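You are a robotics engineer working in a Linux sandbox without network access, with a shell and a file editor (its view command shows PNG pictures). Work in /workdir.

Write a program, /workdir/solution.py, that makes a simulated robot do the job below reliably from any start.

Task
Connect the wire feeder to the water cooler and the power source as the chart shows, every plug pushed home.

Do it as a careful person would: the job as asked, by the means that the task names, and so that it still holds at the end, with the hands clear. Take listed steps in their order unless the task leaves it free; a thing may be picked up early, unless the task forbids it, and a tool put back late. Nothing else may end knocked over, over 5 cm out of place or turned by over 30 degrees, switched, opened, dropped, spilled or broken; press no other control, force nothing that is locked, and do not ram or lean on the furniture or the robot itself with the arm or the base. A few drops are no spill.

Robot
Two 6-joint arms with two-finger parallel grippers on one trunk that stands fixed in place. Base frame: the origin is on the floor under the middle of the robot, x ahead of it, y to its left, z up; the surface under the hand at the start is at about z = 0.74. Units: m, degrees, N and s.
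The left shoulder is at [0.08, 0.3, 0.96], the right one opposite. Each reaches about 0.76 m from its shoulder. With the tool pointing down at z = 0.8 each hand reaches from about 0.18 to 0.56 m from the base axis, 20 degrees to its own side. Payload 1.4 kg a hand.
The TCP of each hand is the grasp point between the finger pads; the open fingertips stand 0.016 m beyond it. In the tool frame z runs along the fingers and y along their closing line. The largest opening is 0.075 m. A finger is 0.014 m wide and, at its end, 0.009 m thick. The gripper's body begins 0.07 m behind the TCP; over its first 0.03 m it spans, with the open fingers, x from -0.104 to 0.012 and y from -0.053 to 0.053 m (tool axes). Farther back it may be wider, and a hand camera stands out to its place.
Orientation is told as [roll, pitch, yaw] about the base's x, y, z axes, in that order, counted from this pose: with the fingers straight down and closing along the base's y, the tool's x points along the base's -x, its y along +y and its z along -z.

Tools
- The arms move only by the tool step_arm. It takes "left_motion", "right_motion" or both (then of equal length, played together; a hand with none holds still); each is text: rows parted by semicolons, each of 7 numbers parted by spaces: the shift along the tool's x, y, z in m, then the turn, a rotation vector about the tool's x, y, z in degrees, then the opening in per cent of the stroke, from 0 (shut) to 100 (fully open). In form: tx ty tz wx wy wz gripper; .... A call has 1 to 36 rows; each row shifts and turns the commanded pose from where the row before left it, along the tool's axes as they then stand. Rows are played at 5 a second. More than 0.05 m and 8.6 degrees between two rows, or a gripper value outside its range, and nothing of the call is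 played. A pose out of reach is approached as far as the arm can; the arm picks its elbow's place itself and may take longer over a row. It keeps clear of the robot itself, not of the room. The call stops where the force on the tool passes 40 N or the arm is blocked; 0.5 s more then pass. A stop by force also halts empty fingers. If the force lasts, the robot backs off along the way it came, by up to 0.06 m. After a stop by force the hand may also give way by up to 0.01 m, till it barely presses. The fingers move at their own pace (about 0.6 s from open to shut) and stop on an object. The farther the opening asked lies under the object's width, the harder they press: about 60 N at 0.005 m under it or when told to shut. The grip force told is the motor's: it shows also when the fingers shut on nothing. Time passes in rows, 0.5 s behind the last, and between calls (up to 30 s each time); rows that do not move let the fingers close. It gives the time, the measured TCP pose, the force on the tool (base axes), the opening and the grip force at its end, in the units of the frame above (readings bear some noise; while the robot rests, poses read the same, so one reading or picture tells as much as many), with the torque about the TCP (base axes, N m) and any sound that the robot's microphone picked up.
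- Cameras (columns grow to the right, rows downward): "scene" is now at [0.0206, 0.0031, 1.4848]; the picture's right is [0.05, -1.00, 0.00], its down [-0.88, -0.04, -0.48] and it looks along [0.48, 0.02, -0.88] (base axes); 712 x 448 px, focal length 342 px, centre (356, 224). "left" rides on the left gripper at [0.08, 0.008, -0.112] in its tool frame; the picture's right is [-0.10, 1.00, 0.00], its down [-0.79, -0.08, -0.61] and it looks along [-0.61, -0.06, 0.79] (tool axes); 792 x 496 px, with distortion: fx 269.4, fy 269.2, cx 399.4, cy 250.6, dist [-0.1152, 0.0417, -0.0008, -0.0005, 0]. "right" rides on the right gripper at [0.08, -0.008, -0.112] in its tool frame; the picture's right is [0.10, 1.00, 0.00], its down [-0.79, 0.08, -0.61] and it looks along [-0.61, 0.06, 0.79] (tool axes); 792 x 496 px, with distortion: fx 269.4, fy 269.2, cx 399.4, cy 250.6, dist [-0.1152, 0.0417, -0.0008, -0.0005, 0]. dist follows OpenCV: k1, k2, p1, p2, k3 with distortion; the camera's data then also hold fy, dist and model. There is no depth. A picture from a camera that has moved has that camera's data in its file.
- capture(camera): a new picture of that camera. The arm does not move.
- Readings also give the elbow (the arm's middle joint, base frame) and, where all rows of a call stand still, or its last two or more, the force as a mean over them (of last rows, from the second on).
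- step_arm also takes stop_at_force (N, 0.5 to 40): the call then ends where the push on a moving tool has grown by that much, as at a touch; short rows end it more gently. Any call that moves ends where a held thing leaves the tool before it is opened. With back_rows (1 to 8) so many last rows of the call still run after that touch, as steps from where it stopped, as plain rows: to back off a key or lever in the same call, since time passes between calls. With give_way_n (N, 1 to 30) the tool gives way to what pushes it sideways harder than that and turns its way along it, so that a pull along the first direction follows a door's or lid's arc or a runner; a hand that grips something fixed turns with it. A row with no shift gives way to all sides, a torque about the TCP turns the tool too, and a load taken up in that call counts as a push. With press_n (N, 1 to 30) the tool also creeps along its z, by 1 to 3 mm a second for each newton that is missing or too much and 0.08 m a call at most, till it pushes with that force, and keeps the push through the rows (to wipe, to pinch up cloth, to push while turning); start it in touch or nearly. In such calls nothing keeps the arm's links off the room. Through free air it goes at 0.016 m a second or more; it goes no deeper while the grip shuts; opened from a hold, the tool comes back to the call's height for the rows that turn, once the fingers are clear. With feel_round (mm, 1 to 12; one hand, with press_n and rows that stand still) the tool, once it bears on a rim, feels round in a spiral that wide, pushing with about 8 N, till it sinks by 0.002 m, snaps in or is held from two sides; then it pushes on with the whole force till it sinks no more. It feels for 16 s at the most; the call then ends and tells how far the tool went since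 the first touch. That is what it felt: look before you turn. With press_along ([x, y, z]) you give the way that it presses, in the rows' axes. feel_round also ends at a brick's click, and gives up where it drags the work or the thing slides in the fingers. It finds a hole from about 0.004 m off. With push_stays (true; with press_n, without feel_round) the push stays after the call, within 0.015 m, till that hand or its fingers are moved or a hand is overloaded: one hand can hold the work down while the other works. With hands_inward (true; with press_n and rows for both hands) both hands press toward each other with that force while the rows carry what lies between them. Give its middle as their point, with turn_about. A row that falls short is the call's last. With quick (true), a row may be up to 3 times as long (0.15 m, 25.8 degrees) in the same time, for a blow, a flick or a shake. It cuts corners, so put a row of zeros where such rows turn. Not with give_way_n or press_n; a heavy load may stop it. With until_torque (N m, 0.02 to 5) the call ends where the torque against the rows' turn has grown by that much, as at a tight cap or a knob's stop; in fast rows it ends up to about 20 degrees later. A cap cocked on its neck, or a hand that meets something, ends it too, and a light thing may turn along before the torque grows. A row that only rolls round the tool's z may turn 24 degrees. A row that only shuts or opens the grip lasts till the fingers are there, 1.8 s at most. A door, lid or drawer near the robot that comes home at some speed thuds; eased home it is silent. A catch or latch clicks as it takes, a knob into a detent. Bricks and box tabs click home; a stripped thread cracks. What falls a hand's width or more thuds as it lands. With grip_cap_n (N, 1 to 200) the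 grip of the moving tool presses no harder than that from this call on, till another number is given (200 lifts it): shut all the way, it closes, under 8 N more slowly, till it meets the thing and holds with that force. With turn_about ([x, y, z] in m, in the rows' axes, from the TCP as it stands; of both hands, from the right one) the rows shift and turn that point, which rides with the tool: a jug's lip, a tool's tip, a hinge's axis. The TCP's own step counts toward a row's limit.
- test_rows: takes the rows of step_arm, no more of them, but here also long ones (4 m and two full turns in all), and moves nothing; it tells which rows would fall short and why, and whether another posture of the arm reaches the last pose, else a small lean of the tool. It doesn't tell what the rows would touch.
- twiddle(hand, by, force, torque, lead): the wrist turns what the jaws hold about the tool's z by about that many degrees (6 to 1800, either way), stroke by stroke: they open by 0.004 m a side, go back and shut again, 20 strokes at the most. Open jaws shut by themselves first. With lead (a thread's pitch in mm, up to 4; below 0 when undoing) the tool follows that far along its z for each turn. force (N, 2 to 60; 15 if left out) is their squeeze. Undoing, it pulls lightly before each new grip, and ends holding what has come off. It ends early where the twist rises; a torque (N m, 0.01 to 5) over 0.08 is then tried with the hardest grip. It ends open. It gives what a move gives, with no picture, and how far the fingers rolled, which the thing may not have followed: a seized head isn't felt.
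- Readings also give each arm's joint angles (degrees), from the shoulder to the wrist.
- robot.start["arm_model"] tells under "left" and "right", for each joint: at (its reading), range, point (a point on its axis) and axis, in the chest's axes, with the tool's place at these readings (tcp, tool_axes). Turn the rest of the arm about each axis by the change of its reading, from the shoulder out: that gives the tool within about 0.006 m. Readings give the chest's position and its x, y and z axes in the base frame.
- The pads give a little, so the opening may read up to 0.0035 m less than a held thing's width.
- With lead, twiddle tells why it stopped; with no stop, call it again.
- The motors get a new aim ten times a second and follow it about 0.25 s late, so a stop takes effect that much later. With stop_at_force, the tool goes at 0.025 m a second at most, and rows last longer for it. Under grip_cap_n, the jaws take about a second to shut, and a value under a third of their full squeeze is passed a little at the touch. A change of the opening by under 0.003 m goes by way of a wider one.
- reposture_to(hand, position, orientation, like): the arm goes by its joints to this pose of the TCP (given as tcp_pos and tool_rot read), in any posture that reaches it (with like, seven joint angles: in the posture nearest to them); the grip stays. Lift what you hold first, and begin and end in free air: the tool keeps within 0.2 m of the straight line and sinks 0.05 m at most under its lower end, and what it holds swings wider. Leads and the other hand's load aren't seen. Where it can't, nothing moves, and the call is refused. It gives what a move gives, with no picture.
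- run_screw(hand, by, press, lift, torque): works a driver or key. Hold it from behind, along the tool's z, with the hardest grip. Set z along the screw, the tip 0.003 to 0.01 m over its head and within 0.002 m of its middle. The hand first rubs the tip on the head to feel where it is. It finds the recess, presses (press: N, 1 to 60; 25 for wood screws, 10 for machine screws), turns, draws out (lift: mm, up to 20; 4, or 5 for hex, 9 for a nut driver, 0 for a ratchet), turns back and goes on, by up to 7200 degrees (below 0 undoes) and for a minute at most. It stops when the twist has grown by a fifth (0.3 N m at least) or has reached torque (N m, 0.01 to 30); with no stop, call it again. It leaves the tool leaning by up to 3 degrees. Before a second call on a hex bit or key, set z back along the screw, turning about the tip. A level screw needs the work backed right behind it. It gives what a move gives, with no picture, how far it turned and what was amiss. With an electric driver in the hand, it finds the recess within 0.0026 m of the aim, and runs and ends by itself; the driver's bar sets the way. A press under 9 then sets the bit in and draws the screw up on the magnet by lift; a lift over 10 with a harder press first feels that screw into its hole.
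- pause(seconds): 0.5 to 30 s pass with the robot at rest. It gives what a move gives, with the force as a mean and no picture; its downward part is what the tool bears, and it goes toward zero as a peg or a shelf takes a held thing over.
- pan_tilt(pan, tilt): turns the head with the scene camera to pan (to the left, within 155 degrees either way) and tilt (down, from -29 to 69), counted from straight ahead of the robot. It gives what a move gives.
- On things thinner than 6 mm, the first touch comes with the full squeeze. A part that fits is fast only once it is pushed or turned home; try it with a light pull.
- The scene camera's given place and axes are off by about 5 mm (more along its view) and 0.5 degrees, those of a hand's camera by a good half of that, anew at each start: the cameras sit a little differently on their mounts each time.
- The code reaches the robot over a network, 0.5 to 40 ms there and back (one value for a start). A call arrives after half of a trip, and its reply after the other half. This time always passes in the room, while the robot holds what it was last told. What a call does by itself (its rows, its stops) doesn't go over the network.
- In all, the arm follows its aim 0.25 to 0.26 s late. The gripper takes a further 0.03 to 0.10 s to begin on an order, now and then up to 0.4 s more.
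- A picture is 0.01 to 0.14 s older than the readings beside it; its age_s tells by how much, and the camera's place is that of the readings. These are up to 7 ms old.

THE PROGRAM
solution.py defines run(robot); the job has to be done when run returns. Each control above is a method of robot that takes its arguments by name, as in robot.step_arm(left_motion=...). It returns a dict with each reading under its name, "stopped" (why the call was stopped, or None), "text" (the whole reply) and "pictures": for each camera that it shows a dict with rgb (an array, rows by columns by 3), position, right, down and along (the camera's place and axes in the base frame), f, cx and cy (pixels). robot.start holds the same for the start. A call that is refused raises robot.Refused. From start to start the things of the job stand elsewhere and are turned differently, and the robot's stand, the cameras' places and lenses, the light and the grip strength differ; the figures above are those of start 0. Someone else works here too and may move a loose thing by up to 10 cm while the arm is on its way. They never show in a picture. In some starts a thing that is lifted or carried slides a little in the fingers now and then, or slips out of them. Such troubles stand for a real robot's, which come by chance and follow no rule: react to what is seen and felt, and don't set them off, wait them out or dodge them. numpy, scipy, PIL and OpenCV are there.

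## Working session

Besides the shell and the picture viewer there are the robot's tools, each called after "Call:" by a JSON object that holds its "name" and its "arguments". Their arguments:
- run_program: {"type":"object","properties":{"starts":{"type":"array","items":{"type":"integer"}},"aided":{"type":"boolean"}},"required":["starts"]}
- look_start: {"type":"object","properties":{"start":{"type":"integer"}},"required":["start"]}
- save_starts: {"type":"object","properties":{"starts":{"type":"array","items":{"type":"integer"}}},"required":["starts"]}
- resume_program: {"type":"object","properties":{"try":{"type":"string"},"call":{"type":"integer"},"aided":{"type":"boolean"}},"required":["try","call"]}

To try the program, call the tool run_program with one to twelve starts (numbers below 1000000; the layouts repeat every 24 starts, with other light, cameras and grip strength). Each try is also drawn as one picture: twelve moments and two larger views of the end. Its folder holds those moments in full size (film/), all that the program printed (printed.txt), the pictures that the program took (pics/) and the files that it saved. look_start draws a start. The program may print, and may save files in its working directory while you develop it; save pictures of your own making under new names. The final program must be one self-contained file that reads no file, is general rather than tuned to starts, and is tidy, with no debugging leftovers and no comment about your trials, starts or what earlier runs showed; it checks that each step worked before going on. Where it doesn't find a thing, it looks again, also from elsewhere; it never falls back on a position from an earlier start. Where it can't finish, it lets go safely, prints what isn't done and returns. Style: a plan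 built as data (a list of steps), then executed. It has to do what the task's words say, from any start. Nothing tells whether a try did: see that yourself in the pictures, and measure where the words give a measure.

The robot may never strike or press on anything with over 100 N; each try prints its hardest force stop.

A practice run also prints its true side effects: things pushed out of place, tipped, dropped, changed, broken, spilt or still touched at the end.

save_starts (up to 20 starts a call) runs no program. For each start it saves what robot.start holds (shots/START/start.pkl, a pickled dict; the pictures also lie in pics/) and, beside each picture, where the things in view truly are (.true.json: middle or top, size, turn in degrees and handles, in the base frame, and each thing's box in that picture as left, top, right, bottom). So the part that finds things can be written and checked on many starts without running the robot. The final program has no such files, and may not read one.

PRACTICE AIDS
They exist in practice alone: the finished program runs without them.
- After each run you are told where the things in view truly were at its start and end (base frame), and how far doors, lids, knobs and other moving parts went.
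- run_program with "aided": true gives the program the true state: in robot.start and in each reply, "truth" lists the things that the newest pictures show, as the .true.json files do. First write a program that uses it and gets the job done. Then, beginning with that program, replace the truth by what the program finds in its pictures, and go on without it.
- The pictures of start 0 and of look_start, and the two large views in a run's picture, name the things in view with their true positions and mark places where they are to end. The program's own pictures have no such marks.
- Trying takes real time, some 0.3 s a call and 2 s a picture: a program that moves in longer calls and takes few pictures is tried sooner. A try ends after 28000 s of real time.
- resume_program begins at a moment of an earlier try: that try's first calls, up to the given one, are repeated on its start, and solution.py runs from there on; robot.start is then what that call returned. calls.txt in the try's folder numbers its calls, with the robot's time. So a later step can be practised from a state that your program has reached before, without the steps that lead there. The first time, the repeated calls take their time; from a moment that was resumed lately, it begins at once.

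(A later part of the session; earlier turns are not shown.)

Call:
{"name": "run_program", "arguments": {"starts": [48,49,50,51,52,53], "aided": true}}

```text
start 48: the program ran to its end; ended at 1468 s after 770 calls; force stops 0; side effects: hook grey lead a is still touched; picture: runs/033_start48/film.png
truly, at the start (base frame, m): blue hose middle [0.382, 0.149, 0.746]; blue plug middle [0.384, 0.397, 0.749], turned 178.0 degrees; blue plug middle [0.381, -0.099, 0.749], turned 176.0 degrees; red hose middle [0.323, 0.195, 0.746]; red plug middle [0.347, 0.441, 0.749], turned 172.0 degrees; red plug middle [0.299, -0.052, 0.749], turned 173.0 degrees; green hose middle [0.328, -0.118, 0.746]; green plug middle [0.336, 0.13, 0.749], turned 177.0 degrees; green plug middle [0.32, -0.367, 0.749], turned 174.0 degrees; grey lead middle [0.246, -0.133, 0.746]; grey plug middle [0.244, 0.118, 0.752], turned -179.0 degrees; grey plug middle [0.252, -0.384, 0.752], turned 1.0 degrees; black lead middle [0.176, 0.014, 0.748]; black plug middle [0.179, 0.275, 0.753], turned -1.0 degrees; black plug middle [0.174, -0.247, 0.753], turned 180.0 degrees; water cooler middle [0.56, 0.3, 0.861], turned -90.0 degrees
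truly, at the end (base frame, m): blue hose middle [0.331, 0.233, 0.787]; blue plug middle [0.425, 0.34, 0.794], turned 90.0 degrees; blue plug middle [0.484, 0.157, 0.795], turned -72.0 degrees; red hose middle [0.33, 0.166, 0.818]; red plug middle [0.486, 0.102, 0.855], turned 92.0 degrees; green hose middle [0.35, -0.047, 0.779]; green plug middle [0.487, 0.048, 0.794], turned -93.0 degrees; green plug middle [0.461, -0.166, 0.794], turned 74.0 degrees; grey lead middle [0.156, 0.013, 1.113]; grey plug middle [0.122, 0.055, 1.323], turned -153.0 degrees; grey plug middle [0.124, 0.031, 0.931], turned 29.0 degrees; black lead middle [0.172, 0.013, 0.748]; black plug middle [0.15, 0.273, 0.753], turned -172.0 degrees; black plug middle [0.173, -0.248, 0.753], turned -2.0 degrees; water cooler middle [0.56, 0.3, 0.861], turned -90.0 degrees
TIMEOUT
seated 6 missing ['red/c', 'grey/f', 'grey/p', 'black/f', 'black/p'] setbacks 28 real 3082 cpu 545

start 49: the program ran to its end; ended at 986 s after 566 calls; force stops 0; side effects: none; picture: runs/033_start49/film.png
truly, at the start (base frame, m): blue hose middle [0.431, 0.104, 0.746]; blue plug middle [0.42, 0.352, 0.749], turned -179.0 degrees; blue plug middle [0.441, -0.144, 0.749], turned 178.0 degrees; red hose middle [0.346, 0.027, 0.746]; red plug middle [0.358, 0.274, 0.749], turned 175.0 degrees; red plug middle [0.334, -0.221, 0.749], turned 176.0 degrees; green hose middle [0.359, -0.133, 0.746]; green plug middle [0.366, 0.115, 0.749], turned 8.0 degrees; green plug middle [0.351, -0.382, 0.749], turned 178.0 degrees; grey lead middle [0.301, -0.054, 0.746]; grey plug middle [0.305, 0.197, 0.752], turned 180.0 degrees; grey plug middle [0.301, -0.305, 0.752], turned 0.0 degrees; black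 lead middle [0.235, 0.0, 0.748]; black plug middle [0.241, 0.26, 0.753], turned -2.0 degrees; black plug middle [0.229, -0.261, 0.753], turned 179.0 degrees; water cooler middle [0.61, 0.25, 0.861], turned -90.0 degrees
truly, at the end (base frame, m): blue hose middle [0.358, 0.186, 0.784]; blue plug middle [0.476, 0.29, 0.794], turned 91.0 degrees; blue plug middle [0.491, 0.096, 0.795], turned -87.0 degrees; red hose middle [0.357, 0.117, 0.815]; red plug middle [0.475, 0.21, 0.794], turned 89.0 degrees; red plug middle [0.491, 0.041, 0.854], turned -83.0 degrees; green hose middle [0.36, -0.121, 0.79]; green plug middle [0.492, -0.014, 0.794], turned 92.0 degrees; green plug middle [0.476, -0.23, 0.795], turned -89.0 degrees; grey lead middle [0.354, -0.181, 0.843]; grey plug middle [0.488, -0.069, 0.854], turned 91.0 degrees; grey plug middle [0.47, -0.292, 0.856], turned -95.0 degrees; black lead middle [0.344, -0.239, 0.786]; black plug middle [0.487, -0.124, 0.794], turned 92.0 degrees; black plug middle [0.47, -0.354, 0.794], turned 80.0 degrees; water cooler middle [0.61, 0.25, 0.861], turned -90.0 degrees
seated 10 missing [] setbacks 3 real 2025 cpu 216

start 50: the program ran to its end; ended at 1552 s after 907 calls; force stops 0; side effects: hook blue lead a is still touched; picture: runs/033_start50/film.png
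truly, at the start (base frame, m): blue hose middle [0.465, 0.042, 0.746]; blue plug middle [0.466, 0.29, 0.749], turned 2.0 degrees; blue plug middle [0.449, -0.205, 0.749], turned 176.0 degrees; red hose middle [0.342, 0.0, 0.746]; red plug middle [0.368, 0.247, 0.749], turned 169.0 degrees; red plug middle [0.316, -0.247, 0.749], turned 172.0 degrees; green hose middle [0.359, -0.273, 0.746]; green plug middle [0.361, -0.025, 0.749], turned 174.0 degrees; green plug middle [0.357, -0.522, 0.749], turned 178.0 degrees; grey lead middle [0.296, -0.244, 0.746]; grey plug middle [0.3, 0.007, 0.752], turned 180.0 degrees; grey plug middle [0.295, -0.495, 0.752], turned 0.0 degrees; black lead middle [0.258, -0.119, 0.748]; black plug middle [0.278, 0.142, 0.753], turned -5.0 degrees; black plug middle [0.238, -0.379, 0.753], turned 176.0 degrees; water cooler middle [0.602, 0.133, 0.861], turned -89.0 degrees
truly, at the end (base frame, m): blue hose middle [0.297, 0.113, 0.793]; blue plug middle [0.298, 0.324, 0.81], turned 150.0 degrees; blue plug middle [0.467, -0.004, 0.795], turned -88.0 degrees; red hose middle [0.352, 0.082, 0.746]; red plug middle [0.349, -0.166, 0.749], turned 179.0 degrees; green hose middle [0.349, -0.224, 0.781]; green plug middle [0.466, -0.114, 0.795], turned -88.0 degrees; green plug middle [0.476, -0.339, 0.794], turned 83.0 degrees; grey lead middle [0.337, -0.28, 0.842]; grey plug middle [0.459, -0.169, 0.854], turned -110.0 degrees; grey plug middle [0.464, -0.4, 0.855], turned 82.0 degrees; black lead middle [0.316, 0.125, 0.748]; black plug middle [0.326, -0.136, 0.753], turned -177.0 degrees; water cooler middle [0.602, 0.133, 0.861], turned -89.0 degrees
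TIMEOUT
seated 5 missing ['blue/c', 'red/f', 'red/c', 'black/f', 'black/p'] setbacks 7 real 3071 cpu 266

start 51: the program ran to its end; ended at 1198 s after 654 calls; force stops 0; side effects: none; picture: runs/033_start51/film.png
truly, at the start (base frame, m): blue hose middle [0.388, 0.061, 0.748]; blue plug middle [0.316, 0.299, 0.75], turned -160.0 degrees; blue plug middle [0.45, -0.179, 0.749], turned 11.0 degrees; red hose middle [0.325, -0.009, 0.748]; red plug middle [0.422, 0.218, 0.749], turned 154.0 degrees; red plug middle [0.258, -0.248, 0.749], turned -13.0 degrees; green hose middle [0.342, 0.223, 0.752]; green plug middle [0.294, 0.467, 0.749], turned -167.0 degrees; green plug middle [0.398, -0.019, 0.749], turned 15.0 degrees; grey lead middle [0.323, -0.006, 0.746]; grey plug middle [0.297, 0.244, 0.752], turned -173.0 degrees; grey plug middle [0.343, -0.256, 0.752], turned 4.0 degrees; black lead middle [0.235, -0.14, 0.748]; black plug middle [0.232, 0.121, 0.753], turned -179.0 degrees; black plug middle [0.238, -0.401, 0.753], turned 1.0 degrees; water cooler middle [0.61, 0.25, 0.861], turned -90.0 degrees
truly, at the end (base frame, m): blue hose middle [0.338, 0.194, 0.779]; blue plug middle [0.474, 0.29, 0.794], turned 91.0 degrees; blue plug middle [0.45, 0.097, 0.795], turned -87.0 degrees; red hose middle [0.338, 0.125, 0.812]; red plug middle [0.475, 0.21, 0.794], turned 90.0 degrees; red plug middle [0.452, 0.042, 0.855], turned -87.0 degrees; green hose middle [0.367, -0.119, 0.792]; green plug middle [0.455, -0.012, 0.794], turned -92.0 degrees; green plug middle [0.527, -0.214, 0.795], turned -106.0 degrees; grey lead middle [0.35, -0.168, 0.852]; grey plug middle [0.451, -0.068, 0.854], turned 92.0 degrees; grey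 plug middle [0.503, -0.271, 0.855], turned -120.0 degrees; black lead middle [0.329, -0.218, 0.782]; black plug middle [0.451, -0.122, 0.794], turned -85.0 degrees; black plug middle [0.481, -0.33, 0.795], turned 74.0 degrees; water cooler middle [0.61, 0.25, 0.861], turned -90.0 degrees
seated 10 missing [] setbacks 8 real 2454 cpu 278

start 52: the program ran to its end; ended at 1323 s after 732 calls; force stops 0; side effects: none; picture: runs/033_start52/film.png
truly, at the start (base frame, m): blue hose middle [0.468, 0.068, 0.75]; blue plug middle [0.424, 0.312, 0.749], turned 7.0 degrees; blue plug middle [0.517, -0.175, 0.749], turned -163.0 degrees; red hose middle [0.386, -0.005, 0.746]; red plug middle [0.367, 0.242, 0.749], turned 0.0 degrees; red plug middle [0.439, -0.246, 0.749], turned -161.0 degrees; green hose middle [0.474, -0.195, 0.746]; green plug middle [0.503, 0.052, 0.749], turned 173.0 degrees; green plug middle [0.458, -0.443, 0.749], turned -2.0 degrees; grey lead middle [0.361, -0.237, 0.746]; grey plug middle [0.343, 0.013, 0.752], turned -176.0 degrees; grey plug middle [0.384, -0.488, 0.752], turned 5.0 degrees; black lead middle [0.288, -0.149, 0.748]; black plug middle [0.301, 0.112, 0.753], turned -3.0 degrees; black plug middle [0.275, -0.41, 0.753], turned 177.0 degrees; water cooler middle [0.66, 0.2, 0.861], turned -90.0 degrees
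truly, at the end (base frame, m): blue hose middle [0.4, 0.134, 0.782]; blue plug middle [0.525, 0.24, 0.794], turned 93.0 degrees; blue plug middle [0.523, 0.035, 0.795], turned -87.0 degrees; red hose middle [0.398, 0.066, 0.814]; red plug middle [0.525, 0.16, 0.794], turned 91.0 degrees; red plug middle [0.523, -0.02, 0.854], turned -88.0 degrees; green hose middle [0.404, -0.176, 0.792]; green plug middle [0.524, -0.074, 0.794], turned 88.0 degrees; green plug middle [0.533, -0.29, 0.795], turned 81.0 degrees; grey lead middle [0.394, -0.227, 0.834]; grey plug middle [0.52, -0.129, 0.855], turned 91.0 degrees; grey plug middle [0.516, -0.35, 0.855], turned -102.0 degrees; black lead middle [0.375, -0.287, 0.784]; black plug middle [0.519, -0.185, 0.794], turned 90.0 degrees; black plug middle [0.502, -0.411, 0.795], turned 79.0 degrees
seated 10 missing [] setbacks 7 real 2758 cpu 333

start 53: the program ran to its end; ended at 1093 s after 614 calls; force stops 0; side effects: none; picture: runs/033_start53/film.png
truly, at the start (base frame, m): blue hose middle [0.42, 0.037, 0.748]; blue plug middle [0.403, 0.284, 0.749], turned 4.0 degrees; blue plug middle [0.428, -0.211, 0.749], turned -179.0 degrees; red hose middle [0.317, 0.017, 0.746]; red plug middle [0.308, 0.265, 0.749], turned 177.0 degrees; red plug middle [0.325, -0.231, 0.749], turned -180.0 degrees; green hose middle [0.411, -0.127, 0.746]; green plug middle [0.462, 0.116, 0.749], turned 165.0 degrees; green plug middle [0.38, -0.373, 0.749], turned 176.0 degrees; grey lead middle [0.308, -0.217, 0.746]; grey plug middle [0.293, 0.034, 0.752], turned -176.0 degrees; grey plug middle [0.326, -0.467, 0.752], turned 4.0 degrees; black lead middle [0.248, -0.134, 0.748]; black plug middle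 [0.248, 0.127, 0.753], turned 0.0 degrees; black plug middle [0.248, -0.395, 0.753], turned -180.0 degrees; water cooler middle [0.607, 0.188, 0.861], turned -91.0 degrees
truly, at the end (base frame, m): blue hose middle [0.348, 0.133, 0.781]; blue plug middle [0.472, 0.229, 0.794], turned 89.0 degrees; blue plug middle [0.476, 0.045, 0.795], turned -86.0 degrees; red hose middle [0.347, 0.063, 0.816]; red plug middle [0.472, 0.149, 0.794], turned 91.0 degrees; red plug middle [0.476, -0.011, 0.855], turned -88.0 degrees; green hose middle [0.363, -0.151, 0.795]; green plug middle [0.476, -0.064, 0.796], turned 94.0 degrees; green plug middle [0.502, -0.267, 0.794], turned -104.0 degrees; grey lead middle [0.347, -0.213, 0.842]; grey plug middle [0.471, -0.12, 0.854], turned 90.0 degrees; grey plug middle [0.479, -0.324, 0.854], turned -96.0 degrees; black lead middle [0.329, -0.263, 0.779]; black plug middle [0.468, -0.174, 0.795], turned 89.0 degrees; black plug middle [0.46, -0.383, 0.794], turned 76.0 degrees; water cooler middle [0.607, 0.188, 0.861], turned -91.0 degrees
seated 10 missing [] setbacks 5 real 2272 cpu 244
```

```bash
cd /workdir; for s in 48 49 50 51 52 53; do echo "--- $s"; grep -h -E '!!|==|heard: (thud|pop)|stopped' runs/033_start$s/log.txt | cut -c1-150; done
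```

```text
--- 48
[9 25s] == black real 39
[16 49s] !! Setback: the black lead is not in view and in reach
[23 75s] !! Setback: the black lead is not in view and in reach
[23 75s] == green real 129
[147 284s] == grey real 540
[275 494s] !! Setback: the plug did not find the socket
[288 512s]    | heard: pop
[389 670s] !! Setback: the plug did not find the socket
[400 688s]    | heard: pop
[401 689s] !! Setback: there is no clear way
[401 689s] !! Setback: there is no clear way
[401 689s] !! Setback: there is no clear way
[401 689s] !! Setback: there is no clear way
[401 689s] !! Setback: there is no clear way
[401 689s] !! Setback: there is no clear way
[401 689s] !! Setback: there is no clear way
[401 689s] !! Setback: there is no clear way
[401 689s] !! Setback: there is no clear way
[401 689s] !! Setback: there is no clear way
[401 689s] !! Setback: there is no clear way
[401 689s] !! Setback: there is no clear way
[401 689s] !! Setback: there is no clear way
[401 689s] !! Setback: there is no clear way
[405 729s] == red real 1636
[419 755s] == blue real 1679
[463 846s] !! Setback: the hanging plug is out of reach
[532 957s] == red real 2126
[634 1130s] == black real 2487
[641 1154s] !! Setback: the black lead is not in view and in reach
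[651 1183s]    | stopped in row 3 (left hand): the held thing left the tool; the commanded pose is now the measured one
[651 1183s] !! Setback: a move was stopped in row 3 (left hand): the held thing left the tool; the commanded pose is now the measured one
[651 1183s] !! The black lead has slipped, and the left hand gives it up.
[665 1225s] !! Setback: the fingers did not close on it alone
[675 1255s] !! Setback: the black lead is not in view and in reach
[675 1255s] == grey real 2660
[680 1270s]    | stopped in row 8 (right hand): the force on the tool changed by as much as was asked; the commanded pose now lies on the
[721 1347s] !! Setback: the plug does not hang still
[726 1367s] !! Setback: the plug does not hang where it should
[730 1384s] !! Setback: the plug does not hang where it should
[767 1460s] !! Setback: the plug does not hang still
--- 49
[9 26s] == black real 44
[114 205s] == green real 372
[140 258s] !! Setback: the fingers did not close on it alone
[243 434s] == grey real 825
[347 610s] == red real 1217
[356 630s]    | stopped in row 11 (left hand): the held thing left the tool; the commanded pose is now the measured one
[356 630s] !! Setback: a move was stopped in row 11 (left hand): the held thing left the tool; the commanded pose is now the measured one
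[356 630s] !! The red lead has slipped, and the left hand gives it up.
[358 635s] == blue real 1258
[462 812s] == red real 1647
--- 50
[9 26s] == black real 45
[127 233s] !! Setback: the plug did not find the socket
[138 250s]    | heard: pop
[230 396s] !! Setback: the plug did not click home
[242 414s]    | heard: pop
[249 430s] !! Setback: the plug does not hang where it should
[349 596s] !! Setback: the plug did not find the socket
[360 614s]    | heard: pop
[467 782s] !! Setback: the plug did not find the socket
[479 800s]    | heard: pop
[488 820s] !! Setback: the plug does not hang where it should
[499 855s] == green real 1667
[596 1018s] == grey real 2008
[728 1249s] !! Setback: the plug did not click home
[740 1268s]    | heard: pop
[818 1386s] == red real 2765
[832 1413s] == blue real 2805
--- 51
[9 25s] == black real 43
[47 103s] !! Setback: the plug does not hang where it should
[51 118s] !! Setback: the plug does not hang where it should
[55 135s] !! Setback: the plug does not hang where it should
[59 151s] !! Setback: the plug does not hang where it should
[63 167s] !! Setback: the plug does not hang where it should
[71 193s]    | stopped in row 8 (left hand): the force on the tool changed by as much as was asked; the commanded pose now lies on the 
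[85 229s] !! Setback: the plug does not hang where it should
[89 244s] !! Setback: the plug does not hang where it should
[192 408s] == green real 710
[303 598s] == grey real 1143
[308 610s]    | stopped in row 8 (left hand): the force on the tool changed by as much as was asked; the commanded pose now lies on the 
[412 781s] == red real 1563
[426 808s] == blue real 1612
[431 822s]    | stopped in row 9 (left hand): the force on the tool changed by as much as was asked; the commanded pose now lies on the 
[432 827s] !! Setback: the fingers did not close on it alone
[440 847s]    | stopped in row 8 (left hand): the force on the tool changed by as much as was asked; the commanded pose now lies on the 
[544 1017s] == red real 2064
--- 52
[9 26s] == black real 45
[110 194s] == green real 358
[222 382s] == grey real 734
[254 455s] !! Setback: the plug does not hang where it should
[274 499s] !! Setback: the plug does not hang still
[291 544s] !! Setback: the plug does not hang where it should
[322 608s] !! Setback: the fingers did not close on it alone
[358 680s] !! Setback: the fingers did not close on it alone
[394 764s] !! Setback: the fingers did not close on it alone
[410 795s] !! Setback: the fingers did not close on it alone
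[510 953s] == red real 2006
[524 980s] == blue real 2047
[627 1150s] == red real 2406
--- 53
[9 25s] == black real 45
[45 100s] !! Setback: the plug does not hang where it should
[120 216s] == green real 392
[126 230s] !! Setback: the fingers did not close on it alone
[134 247s]    | stopped in row 8 (left hand): the force on the tool changed by as much as was asked; the commanded pose now lies on the 
[135 248s] !! Setback: the fingers did not close on it alone
[246 445s] == grey real 826
[358 631s] == red real 1238
[372 659s] == blue real 1284
[468 826s] == red real 1663
[497 894s] !! Setback: the plug does not hang where it should
[525 950s] !! Setback: the hanging plug is out of reach
```

```bash
cd /workdir/dev; cat sm.py | head -40; for s in 48 50; do echo "--- $s"; grep -h -E 'push|tips|rise|taken|fit ' ../runs/033_start$s/log.txt | cut -c1-900 | head -42; done
```

```text
"""compact log: sm.py run [from_call [to_call]] [-c carries] [-f fits] [-t tips]"""
import sys,re,glob
C,F,T=('-'+k in sys.argv for k in 'cft'); A=[a for a in sys.argv if a[0]!='-']
for d in sorted(glob.glob('/workdir/runs/'+A[1])):
    lo=int(A[2]) if len(A)>2 else 0; hi=int(A[3]) if len(A)>3 else 1e9
    print('#####',d.split('/')[-1],end=''); last=None
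    for l in open(d+'/log.txt'):
        m=re.match(r'\[(\d+) (\d+)s\] (.*)',l)
        if not m:
            if 'sol.py' in l or 'Error' in l: print('\n',l.rstrip()[-60:],end='')
            continue
        n,t,s=int(m[1]),m[2],re.sub(' +',' ',m[3].strip()); w=s.split()
        if not lo<=n<=hi: continue
        if s.startswith('=='): print(f'\n{w[1]} {t}s:',end='')
        elif s.startswith('hold'): print(f' [{n}]',re.sub(r' match| l4[678]| s(53|50|62)\b| r0| l0','',s[5:].split(' T(')[0]),end='')
        elif s.startswith('BLIND'): print(' blind',end='')
        elif s.startswith('nohold'): print(f' [{n}] NOHOLD',end='')
        elif w[0] in('hoist','letgo','down','unplug'): print(f' {w[0]}',end='')
        elif w[0]=='hangs': print(re.sub(r'[. ]+',',',s[6:]).replace('[,','[').replace(',]',']'),end='')
        elif w[0]=='rise': print(f' ^{w[1]}'+(s[s.find('T('):] if F and 'T(' in s else ''),end='')
        elif w[0]=='take': print(f' take{w[1]}{n}',end='')
        elif w[0]=='fit':
            if w[1]=='1': print('.',end='')
            else: print(' ('+w[2]+(' '+s.split('tilt ',1)[1] if F else '')+')',end='')
        elif s.startswith('carry') and C: print(' >'+s[6:],end='')
        elif s.startswith('shut') and 'tool' in s:
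            z=float(re.search(r'tool err \[([^\]]*)\]',s)[1].split()[2])
            if z>3.5: print(f' high{z:.0f}',end='')
        elif s.startswith('!!'):
            x=s.split(': ',1)[-1].replace('the force on the tool passed its limit at','').replace('a move was stopped in','')[:48].split('(the')[0]
            print(' !!"' if x==last else f' !!{n} {x};',end=''); last=x
        elif s.startswith('push'): print(f' push{w[1]}{n}'+(f' roll{w[3]}' if w[3]!='0' else '')+(' '+s[s.find('T('):] if F and 'T(' in s else ''),end='')
        elif s.startswith('tips'): print(f' x{s.count("[")}'+(' '+s[5:] if T else ''),end='')
        elif s.startswith('| heard'): print(' '+s[9:].upper().replace('SNAP','ok'),end='')
        elif s.startswith('| stopped') and ('touch' in s or 'grown' in s or 'push' in s): print(' touch',end='')
        elif 'out of reach' in s: print(' SHORT',end='')
    print()
--- 48
[34 109s] fit 1 m0.74 moved [-19.5  -8.9  12.7] [-1.5 -4.2] tilt 4.5 b3.0  T(14 -1.9 -8.9) tilt 2
[36 112s] fit 1 m0.77 moved [ 7.1  9.5 -8.2] [-0.1  1.4] tilt 1.4 b1.9  T(7 -4.8 -3.7) tilt 2
[38 115s] fit 1 m0.77 moved [ 0.4 -1.3 -0.9] [-1.2 -0.4] tilt 1.4 b0.8  T(7 -4.0 -3.0) tilt 2
[44 122s] fit 3 m0.85 moved [ 6.6 -1.2 -4.4] [ 1.7 -0.8] tilt 1.2 b1.5 TTT T(-0 -2.8 1.4) tilt 2
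[48 129s] taken 0.0161 [-0.1  0.   1.5]
[55 145s] fit 1 m0.82 moved [-18.3 -10.8  71. ] [-6.3 -4.7] tilt 8.1 b0.2  T(7 7.0 -5.2) tilt 11
[57 148s] fit 1 m0.68 moved [-16.8  15.9 -89.3] [ 4.8 -0.4] tilt 4.9 b-0.3  T(32 6.0 -25.9) tilt 8
[59 152s] fit 1 m0.84 moved [ 18.5 -34.9  75.9] [-3.6 -8.2] tilt 9.2 b1.7  T(5 7.8 -4.6) tilt 11
[61 155s] fit 1 m0.73 moved [  0.6  39.2 -67.7] [0.4 4.2] tilt 3.8 b1.6  T(13 -2.1 -6.4) tilt 4
[63 158s] fit 1 m0.72 moved [ 9.5 20.2 15.5] [ 4.3 -2.8] tilt 5.3 b-2.8  T(4 14.1 -5.2) tilt 4
[65 161s] fit 1 m-0.01 moved [24.  40.7 83.7] [18.4  2. ] tilt 18.4 b5.4  T(-24 -159.1 -75.5) tilt 19
[65 161s] fit 1 m1.00 moved [   1.  -118.8   -0.4] [ -7.1 -16.1] tilt 17.9 b-0.4  T(-27 15.6 27.8) tilt 19
[67 166s] fit 1 m-0.00 moved [36.2 59.4 66.6] [21.2 -9.3] tilt 23.2 b5.5  T(-35 144.6 -88.8) tilt 11
[67 166s] fit 1 m0.86 moved [-12.6  82.3  -1.1] [-3.8 13.6] tilt 13.8 b0.8  T(7 -0.4 -4.5) tilt 11
[69 170s] fit 1 m-0.06 moved [ 40.3  31.3 -62.2] [12.8 22.4] tilt 25.5 b2.1  T(-133 -165.4 51.1) tilt 16
[69 170s] fit 1 m1.02 moved [ -3.9 -94.4  -5.6] [ -1.1 -15. ] tilt 15.4 b0.2  T(-18 9.2 16.0) tilt 16
[72 177s] fit 1 m0.94 moved [  2.2  45.4 -23.3] [ -4.4 -11.6] tilt 12.8 b0.9  T(-8 4.4 10.4) tilt 11
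[74 181s] fit 1 m0.75 moved [-5.3 48.3  9. ] [ 2.8 -7.1] tilt 8.0 b-2.1  T(4 11.0 -2.6) tilt 3
[76 184s] fit 1 m0.79 moved [-3.6 35.3  6.8] [ 0.8 -1. ] tilt 1.5 b-1.0  T(10 10.0 -7.4) tilt 2
[78 188s] fit 1 m0.73 moved [  0.1 -19.1   0.8] [-0.9 -0.1] tilt 1.0 b-2.2  T(8 6.2 -8.4) tilt 2
[80 191s] fit 1 m0.80 moved [-3.3 -6.7  1.5] [ 2.  -3.7] tilt 4.5 b-2.0  T(12 8.8 -9.4) tilt 3
[82 194s] fit 1 m0.79 moved [ 3.9  2.7 -2.2] [ 2.6 -2.9] tilt 4.1 b-0.4  T(8 7.5 -6.2) tilt 3
[88 201s] fit 3 m0.82 moved [ 6.3  5.  -5. ] [-1.   0.2] tilt 3.4 b0.9 TTT T(2 2.0 -1.8) tilt 3
[92 208s] taken 0.0157 [0. 0. 1.]
[96 217s] rise 4.4 T(3 0.8 3.8) tilt 97
[98 219s] push Lf roll 0 held [-0.2  0.   7.2] T(5 1.0 -0.5) tilt 95
[120 249s]    tips  rim -1.2 [0.6 0.6 0.4:(1.2 1.3 1.1 5N) =0.2] [1.3 1.8 -1.8:(4.5 2.7 -0.8 5N)(6.3 3.4 -1.4 9N)(8.8 3.5 -1.1 7N)(9.1 3.5 -1.4 11N)(10.8 4.0 -0.9 16N)(12.7 4.7 0.0 21N)(15.6 5.2 1.0 19N)(17.7 5.3 1.3 20N) =11.1]
[125 256s] rise 2.0 T(6 1.3 2.2) tilt 93
[127 258s] push Rp roll 0 held [-0.   0.   3.6] T(6 1.7 0.6) tilt 92
[144 279s]    tips  rim -2.4 [1.4 -0.6 0.1:(2.6 -1.7 -0.2 4N)(5.4 -1.9 -0.5 5N)(8.4 -2.0 -0.5 7N)(9.7 -2.2 -0.9 12N)(10.1 -2.6 -1.1 11N)(12.4 -2.7 -0.3 12N)(16.2 -2.5 1.0 12N) =12.6]
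[158 318s] fit 1 m0.73 moved [-10.   -3.9   6.5] [ 0.3 -1. ] tilt 1.1 b-1.7  T(7 -4.1 -9.1) tilt 3
[160 321s] fit 1 m0.82 moved [8.7 9.  8. ] [-2.   0.3] tilt 2.1 b0.2  T(-3 -3.6 5.1) tilt 5
[162 325s] fit 1 m0.81 moved [ -3.2  -3.9 -39.9] [ 2.7 -1.5] tilt 3.1 b-1.0  T(1 -3.1 0.9) tilt 2
[164 328s] fit 1 m0.81 moved [ 4.   1.1 24. ] [ 0.2 -0.1] tilt 0.1 b-1.1  T(-3 -4.2 2.3) tilt 3
[166 331s] fit 1 m0.73 moved [-7.7 -0.3  5.7] [-0.8 -0.7] tilt 1.2 b-1.5  T(5 -3.9 -4.4) tilt 2
[172 338s] fit 3 m0.85 moved [ 9.6 -1.  -6.4] [ 0.7 -0.7] tilt 1.4 b2.0 TTT T(-5 -2.9 2.0) tilt 2
[176 346s] taken 0.0218 [-1.   0.   1.4]
[183 362s] fit 1 m0.75 moved [ 3.8  4.4 37.2] [-3.6 -2.6] tilt 4.5 b-0.3  T(-4 6.0 2.3) tilt 4
[185 365s] fit 1 m0.77 moved [ -9.4   0.  -23.4] [ 0.8 -0.8] tilt 1.4 b-1.1  T(6 5.0 -4.3) tilt 1
[187 369s] fit 1 m0.82 moved [ 5.3  0.7 -2.9] [ 1.8 -1.1] tilt 2.3 b-0.8  T(0 4.7 -1.1) tilt 1
[193 375s] fit 3 m0.81 moved [ 2.4  2.9 -0.9] [0.6 0.3] tilt 2.6 b0.1 TTT T(-2 1.6 -0.5) tilt 1
[195 380s] taken 0.0222 [-0.4  0.  -0.3]
--- 50
[20 58s] fit 1 m0.88 moved [-9.1 -8.1 -3.4] [ 6.4 -6.4] tilt 8.9 b4.1  T(7 9.8 0.7) tilt 2
[20 58s] fit 1 m0.85 moved [-12.6  -8.6   0.5] [ 5.  -7.8] tilt 9.2 b1.1  T(11 10.9 -3.0) tilt 2
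[22 63s] fit 1 m0.89 moved [ 1.7 15.5  9.1] [4.6 1. ] tilt 4.7 b1.2  T(6 1.6 -2.8) tilt 2
[24 66s] fit 1 m0.88 moved [ 3.2 -0.   0.9] [3.3 0.9] tilt 3.4 b1.9  T(3 1.0 -0.8) tilt 2
[30 73s] fit 3 m0.76 moved [-2.5 -0.2  0.7] [-3.8  0.6] tilt 1.4 b2.6 TTT T(5 1.1 -1.9) tilt 2
[34 80s] taken 0.0244 [-0.5  0.   1.2]
[41 96s] fit 1 m0.88 moved [ -8.3 -10.5   6.9] [-2.5 -3.3] tilt 4.0 b-1.2  T(-1 1.7 -4.9) tilt 1
[43 100s] fit 1 m0.85 moved [-8.5 10.3 29.5] [-4.5  1.4] tilt 4.8 b-0.4  T(6 -3.8 -3.8) tilt 6
[45 103s] fit 1 m0.83 moved [ -1.5  13.  -16.4] [0.8 5.3] tilt 5.5 b0.9  T(8 -4.6 -0.0) tilt 5
[47 107s] fit 1 m0.91 moved [ 11.2   4.  -31. ] [3.3 5.4] tilt 6.6 b0.3  T(-3 -2.5 7.8) tilt 4
[49 110s] fit 1 m0.78 moved [-17.7 -10.5  23.3] [0.3 1.9] tilt 2.1 b-1.7  T(15 -0.5 -11.3) tilt 3
[51 114s] fit 1 m0.78 moved [ 0.5 -1.4 -1.7] [-2.6  1.9] tilt 3.3 b-1.0  T(14 -0.4 -10.2) tilt 3
[57 121s] fit 3 m0.69 moved [ 4.2 -3.7 -3.6] [ 0.6 -1.7] tilt 2.1 b-0.8 TTT T(11 -2.8 -7.0) tilt 3
[60 127s] taken 0.0247 [-0.4  0.  -0.1]
[64 139s] rise -4.2 T(10 0.3 -4.5) tilt 90
[66 140s] push Lf roll -10 held [-0.4  0.  -5.6] T(10 0.6 -0.5) tilt 93
[82 161s]    tips  rim -7.2 [0.6 0.7 0.2:(0.2 1.3 1.1 0N)(2.2 2.0 0.3 7N)(4.7 2.1 0.1 6N)(7.1 2.1 0.2 7N)(7.9 2.4 -0.1 8N)(10.5 3.3 1.6 6N)(14.5 5.3 2.2 11N)(17.9 5.7 1.2 14N) =19.1]
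[87 170s] rise -7.0 T(4 -1.3 -3.1) tilt 87
[89 172s] push Rp roll 35 held [-0.2  0.  -7.9] T(3 -1.2 2.7) tilt 91
[127 233s]    tips  rim -5.8 [0.9 0.5 0.9:(-3.3 0.7 1.7 9N) =0.4] [0.5 -0.6 -0.7:(-3.2 -0.6 -0.0 8N) =0.5] [0.4 -0.8 4.1:(-3.3 -1.0 5.4 6N) =0.4] [1.3 -0.2 -2.3:(-2.9 0.0 -2.3 9N)(-2.3 0.2 -1.8 15N) =-0.4] [1.5 -2.6 2.4:(-3.3 -2.3 2.6 9N) =0.4] [0.9 2.9 -0.4:(-3.0 2.6 0.7 7N)(-2.1 3.2 0.8 15N) =-0.2] [1.1 1.4 3.6:(-3.0 1.8 3.9 7N)(-2.4 2.7 3.7 14N) =-0.5] [0.5 -3.9 -0.1:(-3.5 -4.1 0.6 6N) =0.1] [0.9 -1.3 -4.3:(-3.4 -1.2 -3.3 8N) =0.3]
[138 250s]    tips  pull:(15.9 -3.3 0.5 -6N)(12.6 -5.6 -0.4 -7N)(10.1 -5.8 -1.3 -11N)(-30.1 -9.9 -25.5 -0N)
[145 264s] fit 1 m0.76 moved [-17.6 -11.1  -8.8] [ 9.3 -8.1] tilt 12.6 b2.6  T(20 4.9 -12.6) tilt 6
[145 264s] fit 1 m0.78 moved [-13.  -11.9 -14.6] [  5.6 -10.4] tilt 12.1 b2.6  T(13 5.5 -8.6) tilt 6
[147 270s] fit 1 m0.87 moved [ 9.9 18.7 17.2] [ 6.5 -1. ] tilt 6.7 b-0.1  T(7 1.5 -4.3) tilt 3
[147 270s] fit 1 m0.79 moved [-14.3  -0.9   6.2] [ 4.3 -1.1] tilt 4.6 b1.8  T(17 2.0 -11.3) tilt 3
[149 275s] fit 1 m0.80 moved [-8.2 -0.2 12.8] [ 8.3 -0. ] tilt 8.4 b1.3  T(16 1.4 -11.2) tilt 3
[149 275s] fit 1 m0.81 moved [-18.9  -2.4  10.5] [ 4.4 -1.2] tilt 4.7 b3.6  T(22 2.6 -15.5) tilt 3
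[155 283s] fit 3 m0.78 moved [ 17.4   0.8 -12.2] [-2.9 -0.2] tilt 5.6 b-0.2 TTT T(0 -0.2 1.1) tilt 3
[158 289s] taken 0.0249 [-0.3  0.  -0.3]
[162 300s] rise 3.4 T(1 -0.6 1.6) tilt 97
[164 302s] push Lf roll -15 held [-0.2  0.   4.5] T(1 -0.2 -0.7) tilt 94
[191 337s]    tips  rim 3.2 [1.0 1.0 -0.9:(10.2 3.0 -1.5 8N)(12.2 3.3 -1.5 6N)(12.6 3.6 -2.3 7N)(15.4 5.1 -2.6 12N)(17.7 4.7 -2.5 16N)(18.3 5.1 -2.5 16N)(21.5 6.6 -2.1 21N)(22.9 7.0 -2.0 20N)(23.0 7.1 -2.2 20N)(25.3 8.2 -1.2 18N)(29.2 8.8 -0.6 25N)(33.1 9.4 0.6 28N) =20.6]
[196 347s] rise 3.0 T(-2 -1.3 1.0) tilt 100
[198 349s] push Rp roll 45 held [-0.3  0.   3.6] T(-3 -1.5 -0.5) tilt 96
[230 396s]    tips  rim -0.0 [1.2 -0.1 1.0:(2.8 0.0 1.4 8N)(3.4 0.4 1.4 13N) =-0.4] [1.3 -0.5 -0.1:(2.7 -0.5 0.2 7N)(3.6 0.1 0.6 11N) =-0.2] [0.5 1.2 -2.3:(4.2 1.5 -1.2 1N)(7.0 2.4 -1.7 6N)(7.8 3.4 -1.9 10N)(9.1 3.9 -1.2 9N)(10.7 3.7 -0.5 12N)(12.3 3.5 -0.3 24N)(14.3 3.0 0.0 27N)(15.9 2.6 0.4 34N) =5.4] pull:(11.6 1.3 -1.6 -4N)(9.4 -0.0 -2.3 -10N)(7.3 0.3 -3.5 -15N)(5.4 0.8 -3.8 -21N)(-31.9 22.1 -26.7 -2N)
[242 414s]    tips  pull:(16.3 -2.0 -0.9 -6N)(13.0 -4.9 -1.4 -11N)(10.0 -5.8 -2.2 -15N)(-35.6 -6.8 -35.0 4N)
[249 430s] fit 1 m0.43 moved [ 10.7 -44.   17.2] [  3.2 -13.6] tilt 14.2 b0.6  T(-24 27.3 -117.3) tilt 17
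[249 430s] fit 1 m0.39 moved [ 42.6 -49.7  -6. ] [-1.3 -8.8] tilt 9.0 b0.2  T(-62 29.7 -91.5) tilt 17
[253 446s] fit 1 m0.75 moved [ -6.3 -26.5  -2.6] [  7.4 -14.2] tilt 16.2 b2.6  T(7 4.8 -9.1) tilt 5
[253 446s] fit 1 m0.76 moved [-12.7 -33.4  18.1] [  9.  -17.9] tilt 20.3 b1.5  T(14 14.2 -28.6) tilt 5
[255 451s] fit 1 m0.72 moved [-0.2 39.   3.3] [ 7.9 -0.9] tilt 8.0 b1.2  T(20 2.3 -11.6) tilt 1
[255 451s] fit 1 m0.80 moved [-0.5 -6.   3.2] [ 7.7 -0.5] tilt 7.8 b2.6  T(4 1.1 -2.0) tilt 1
```

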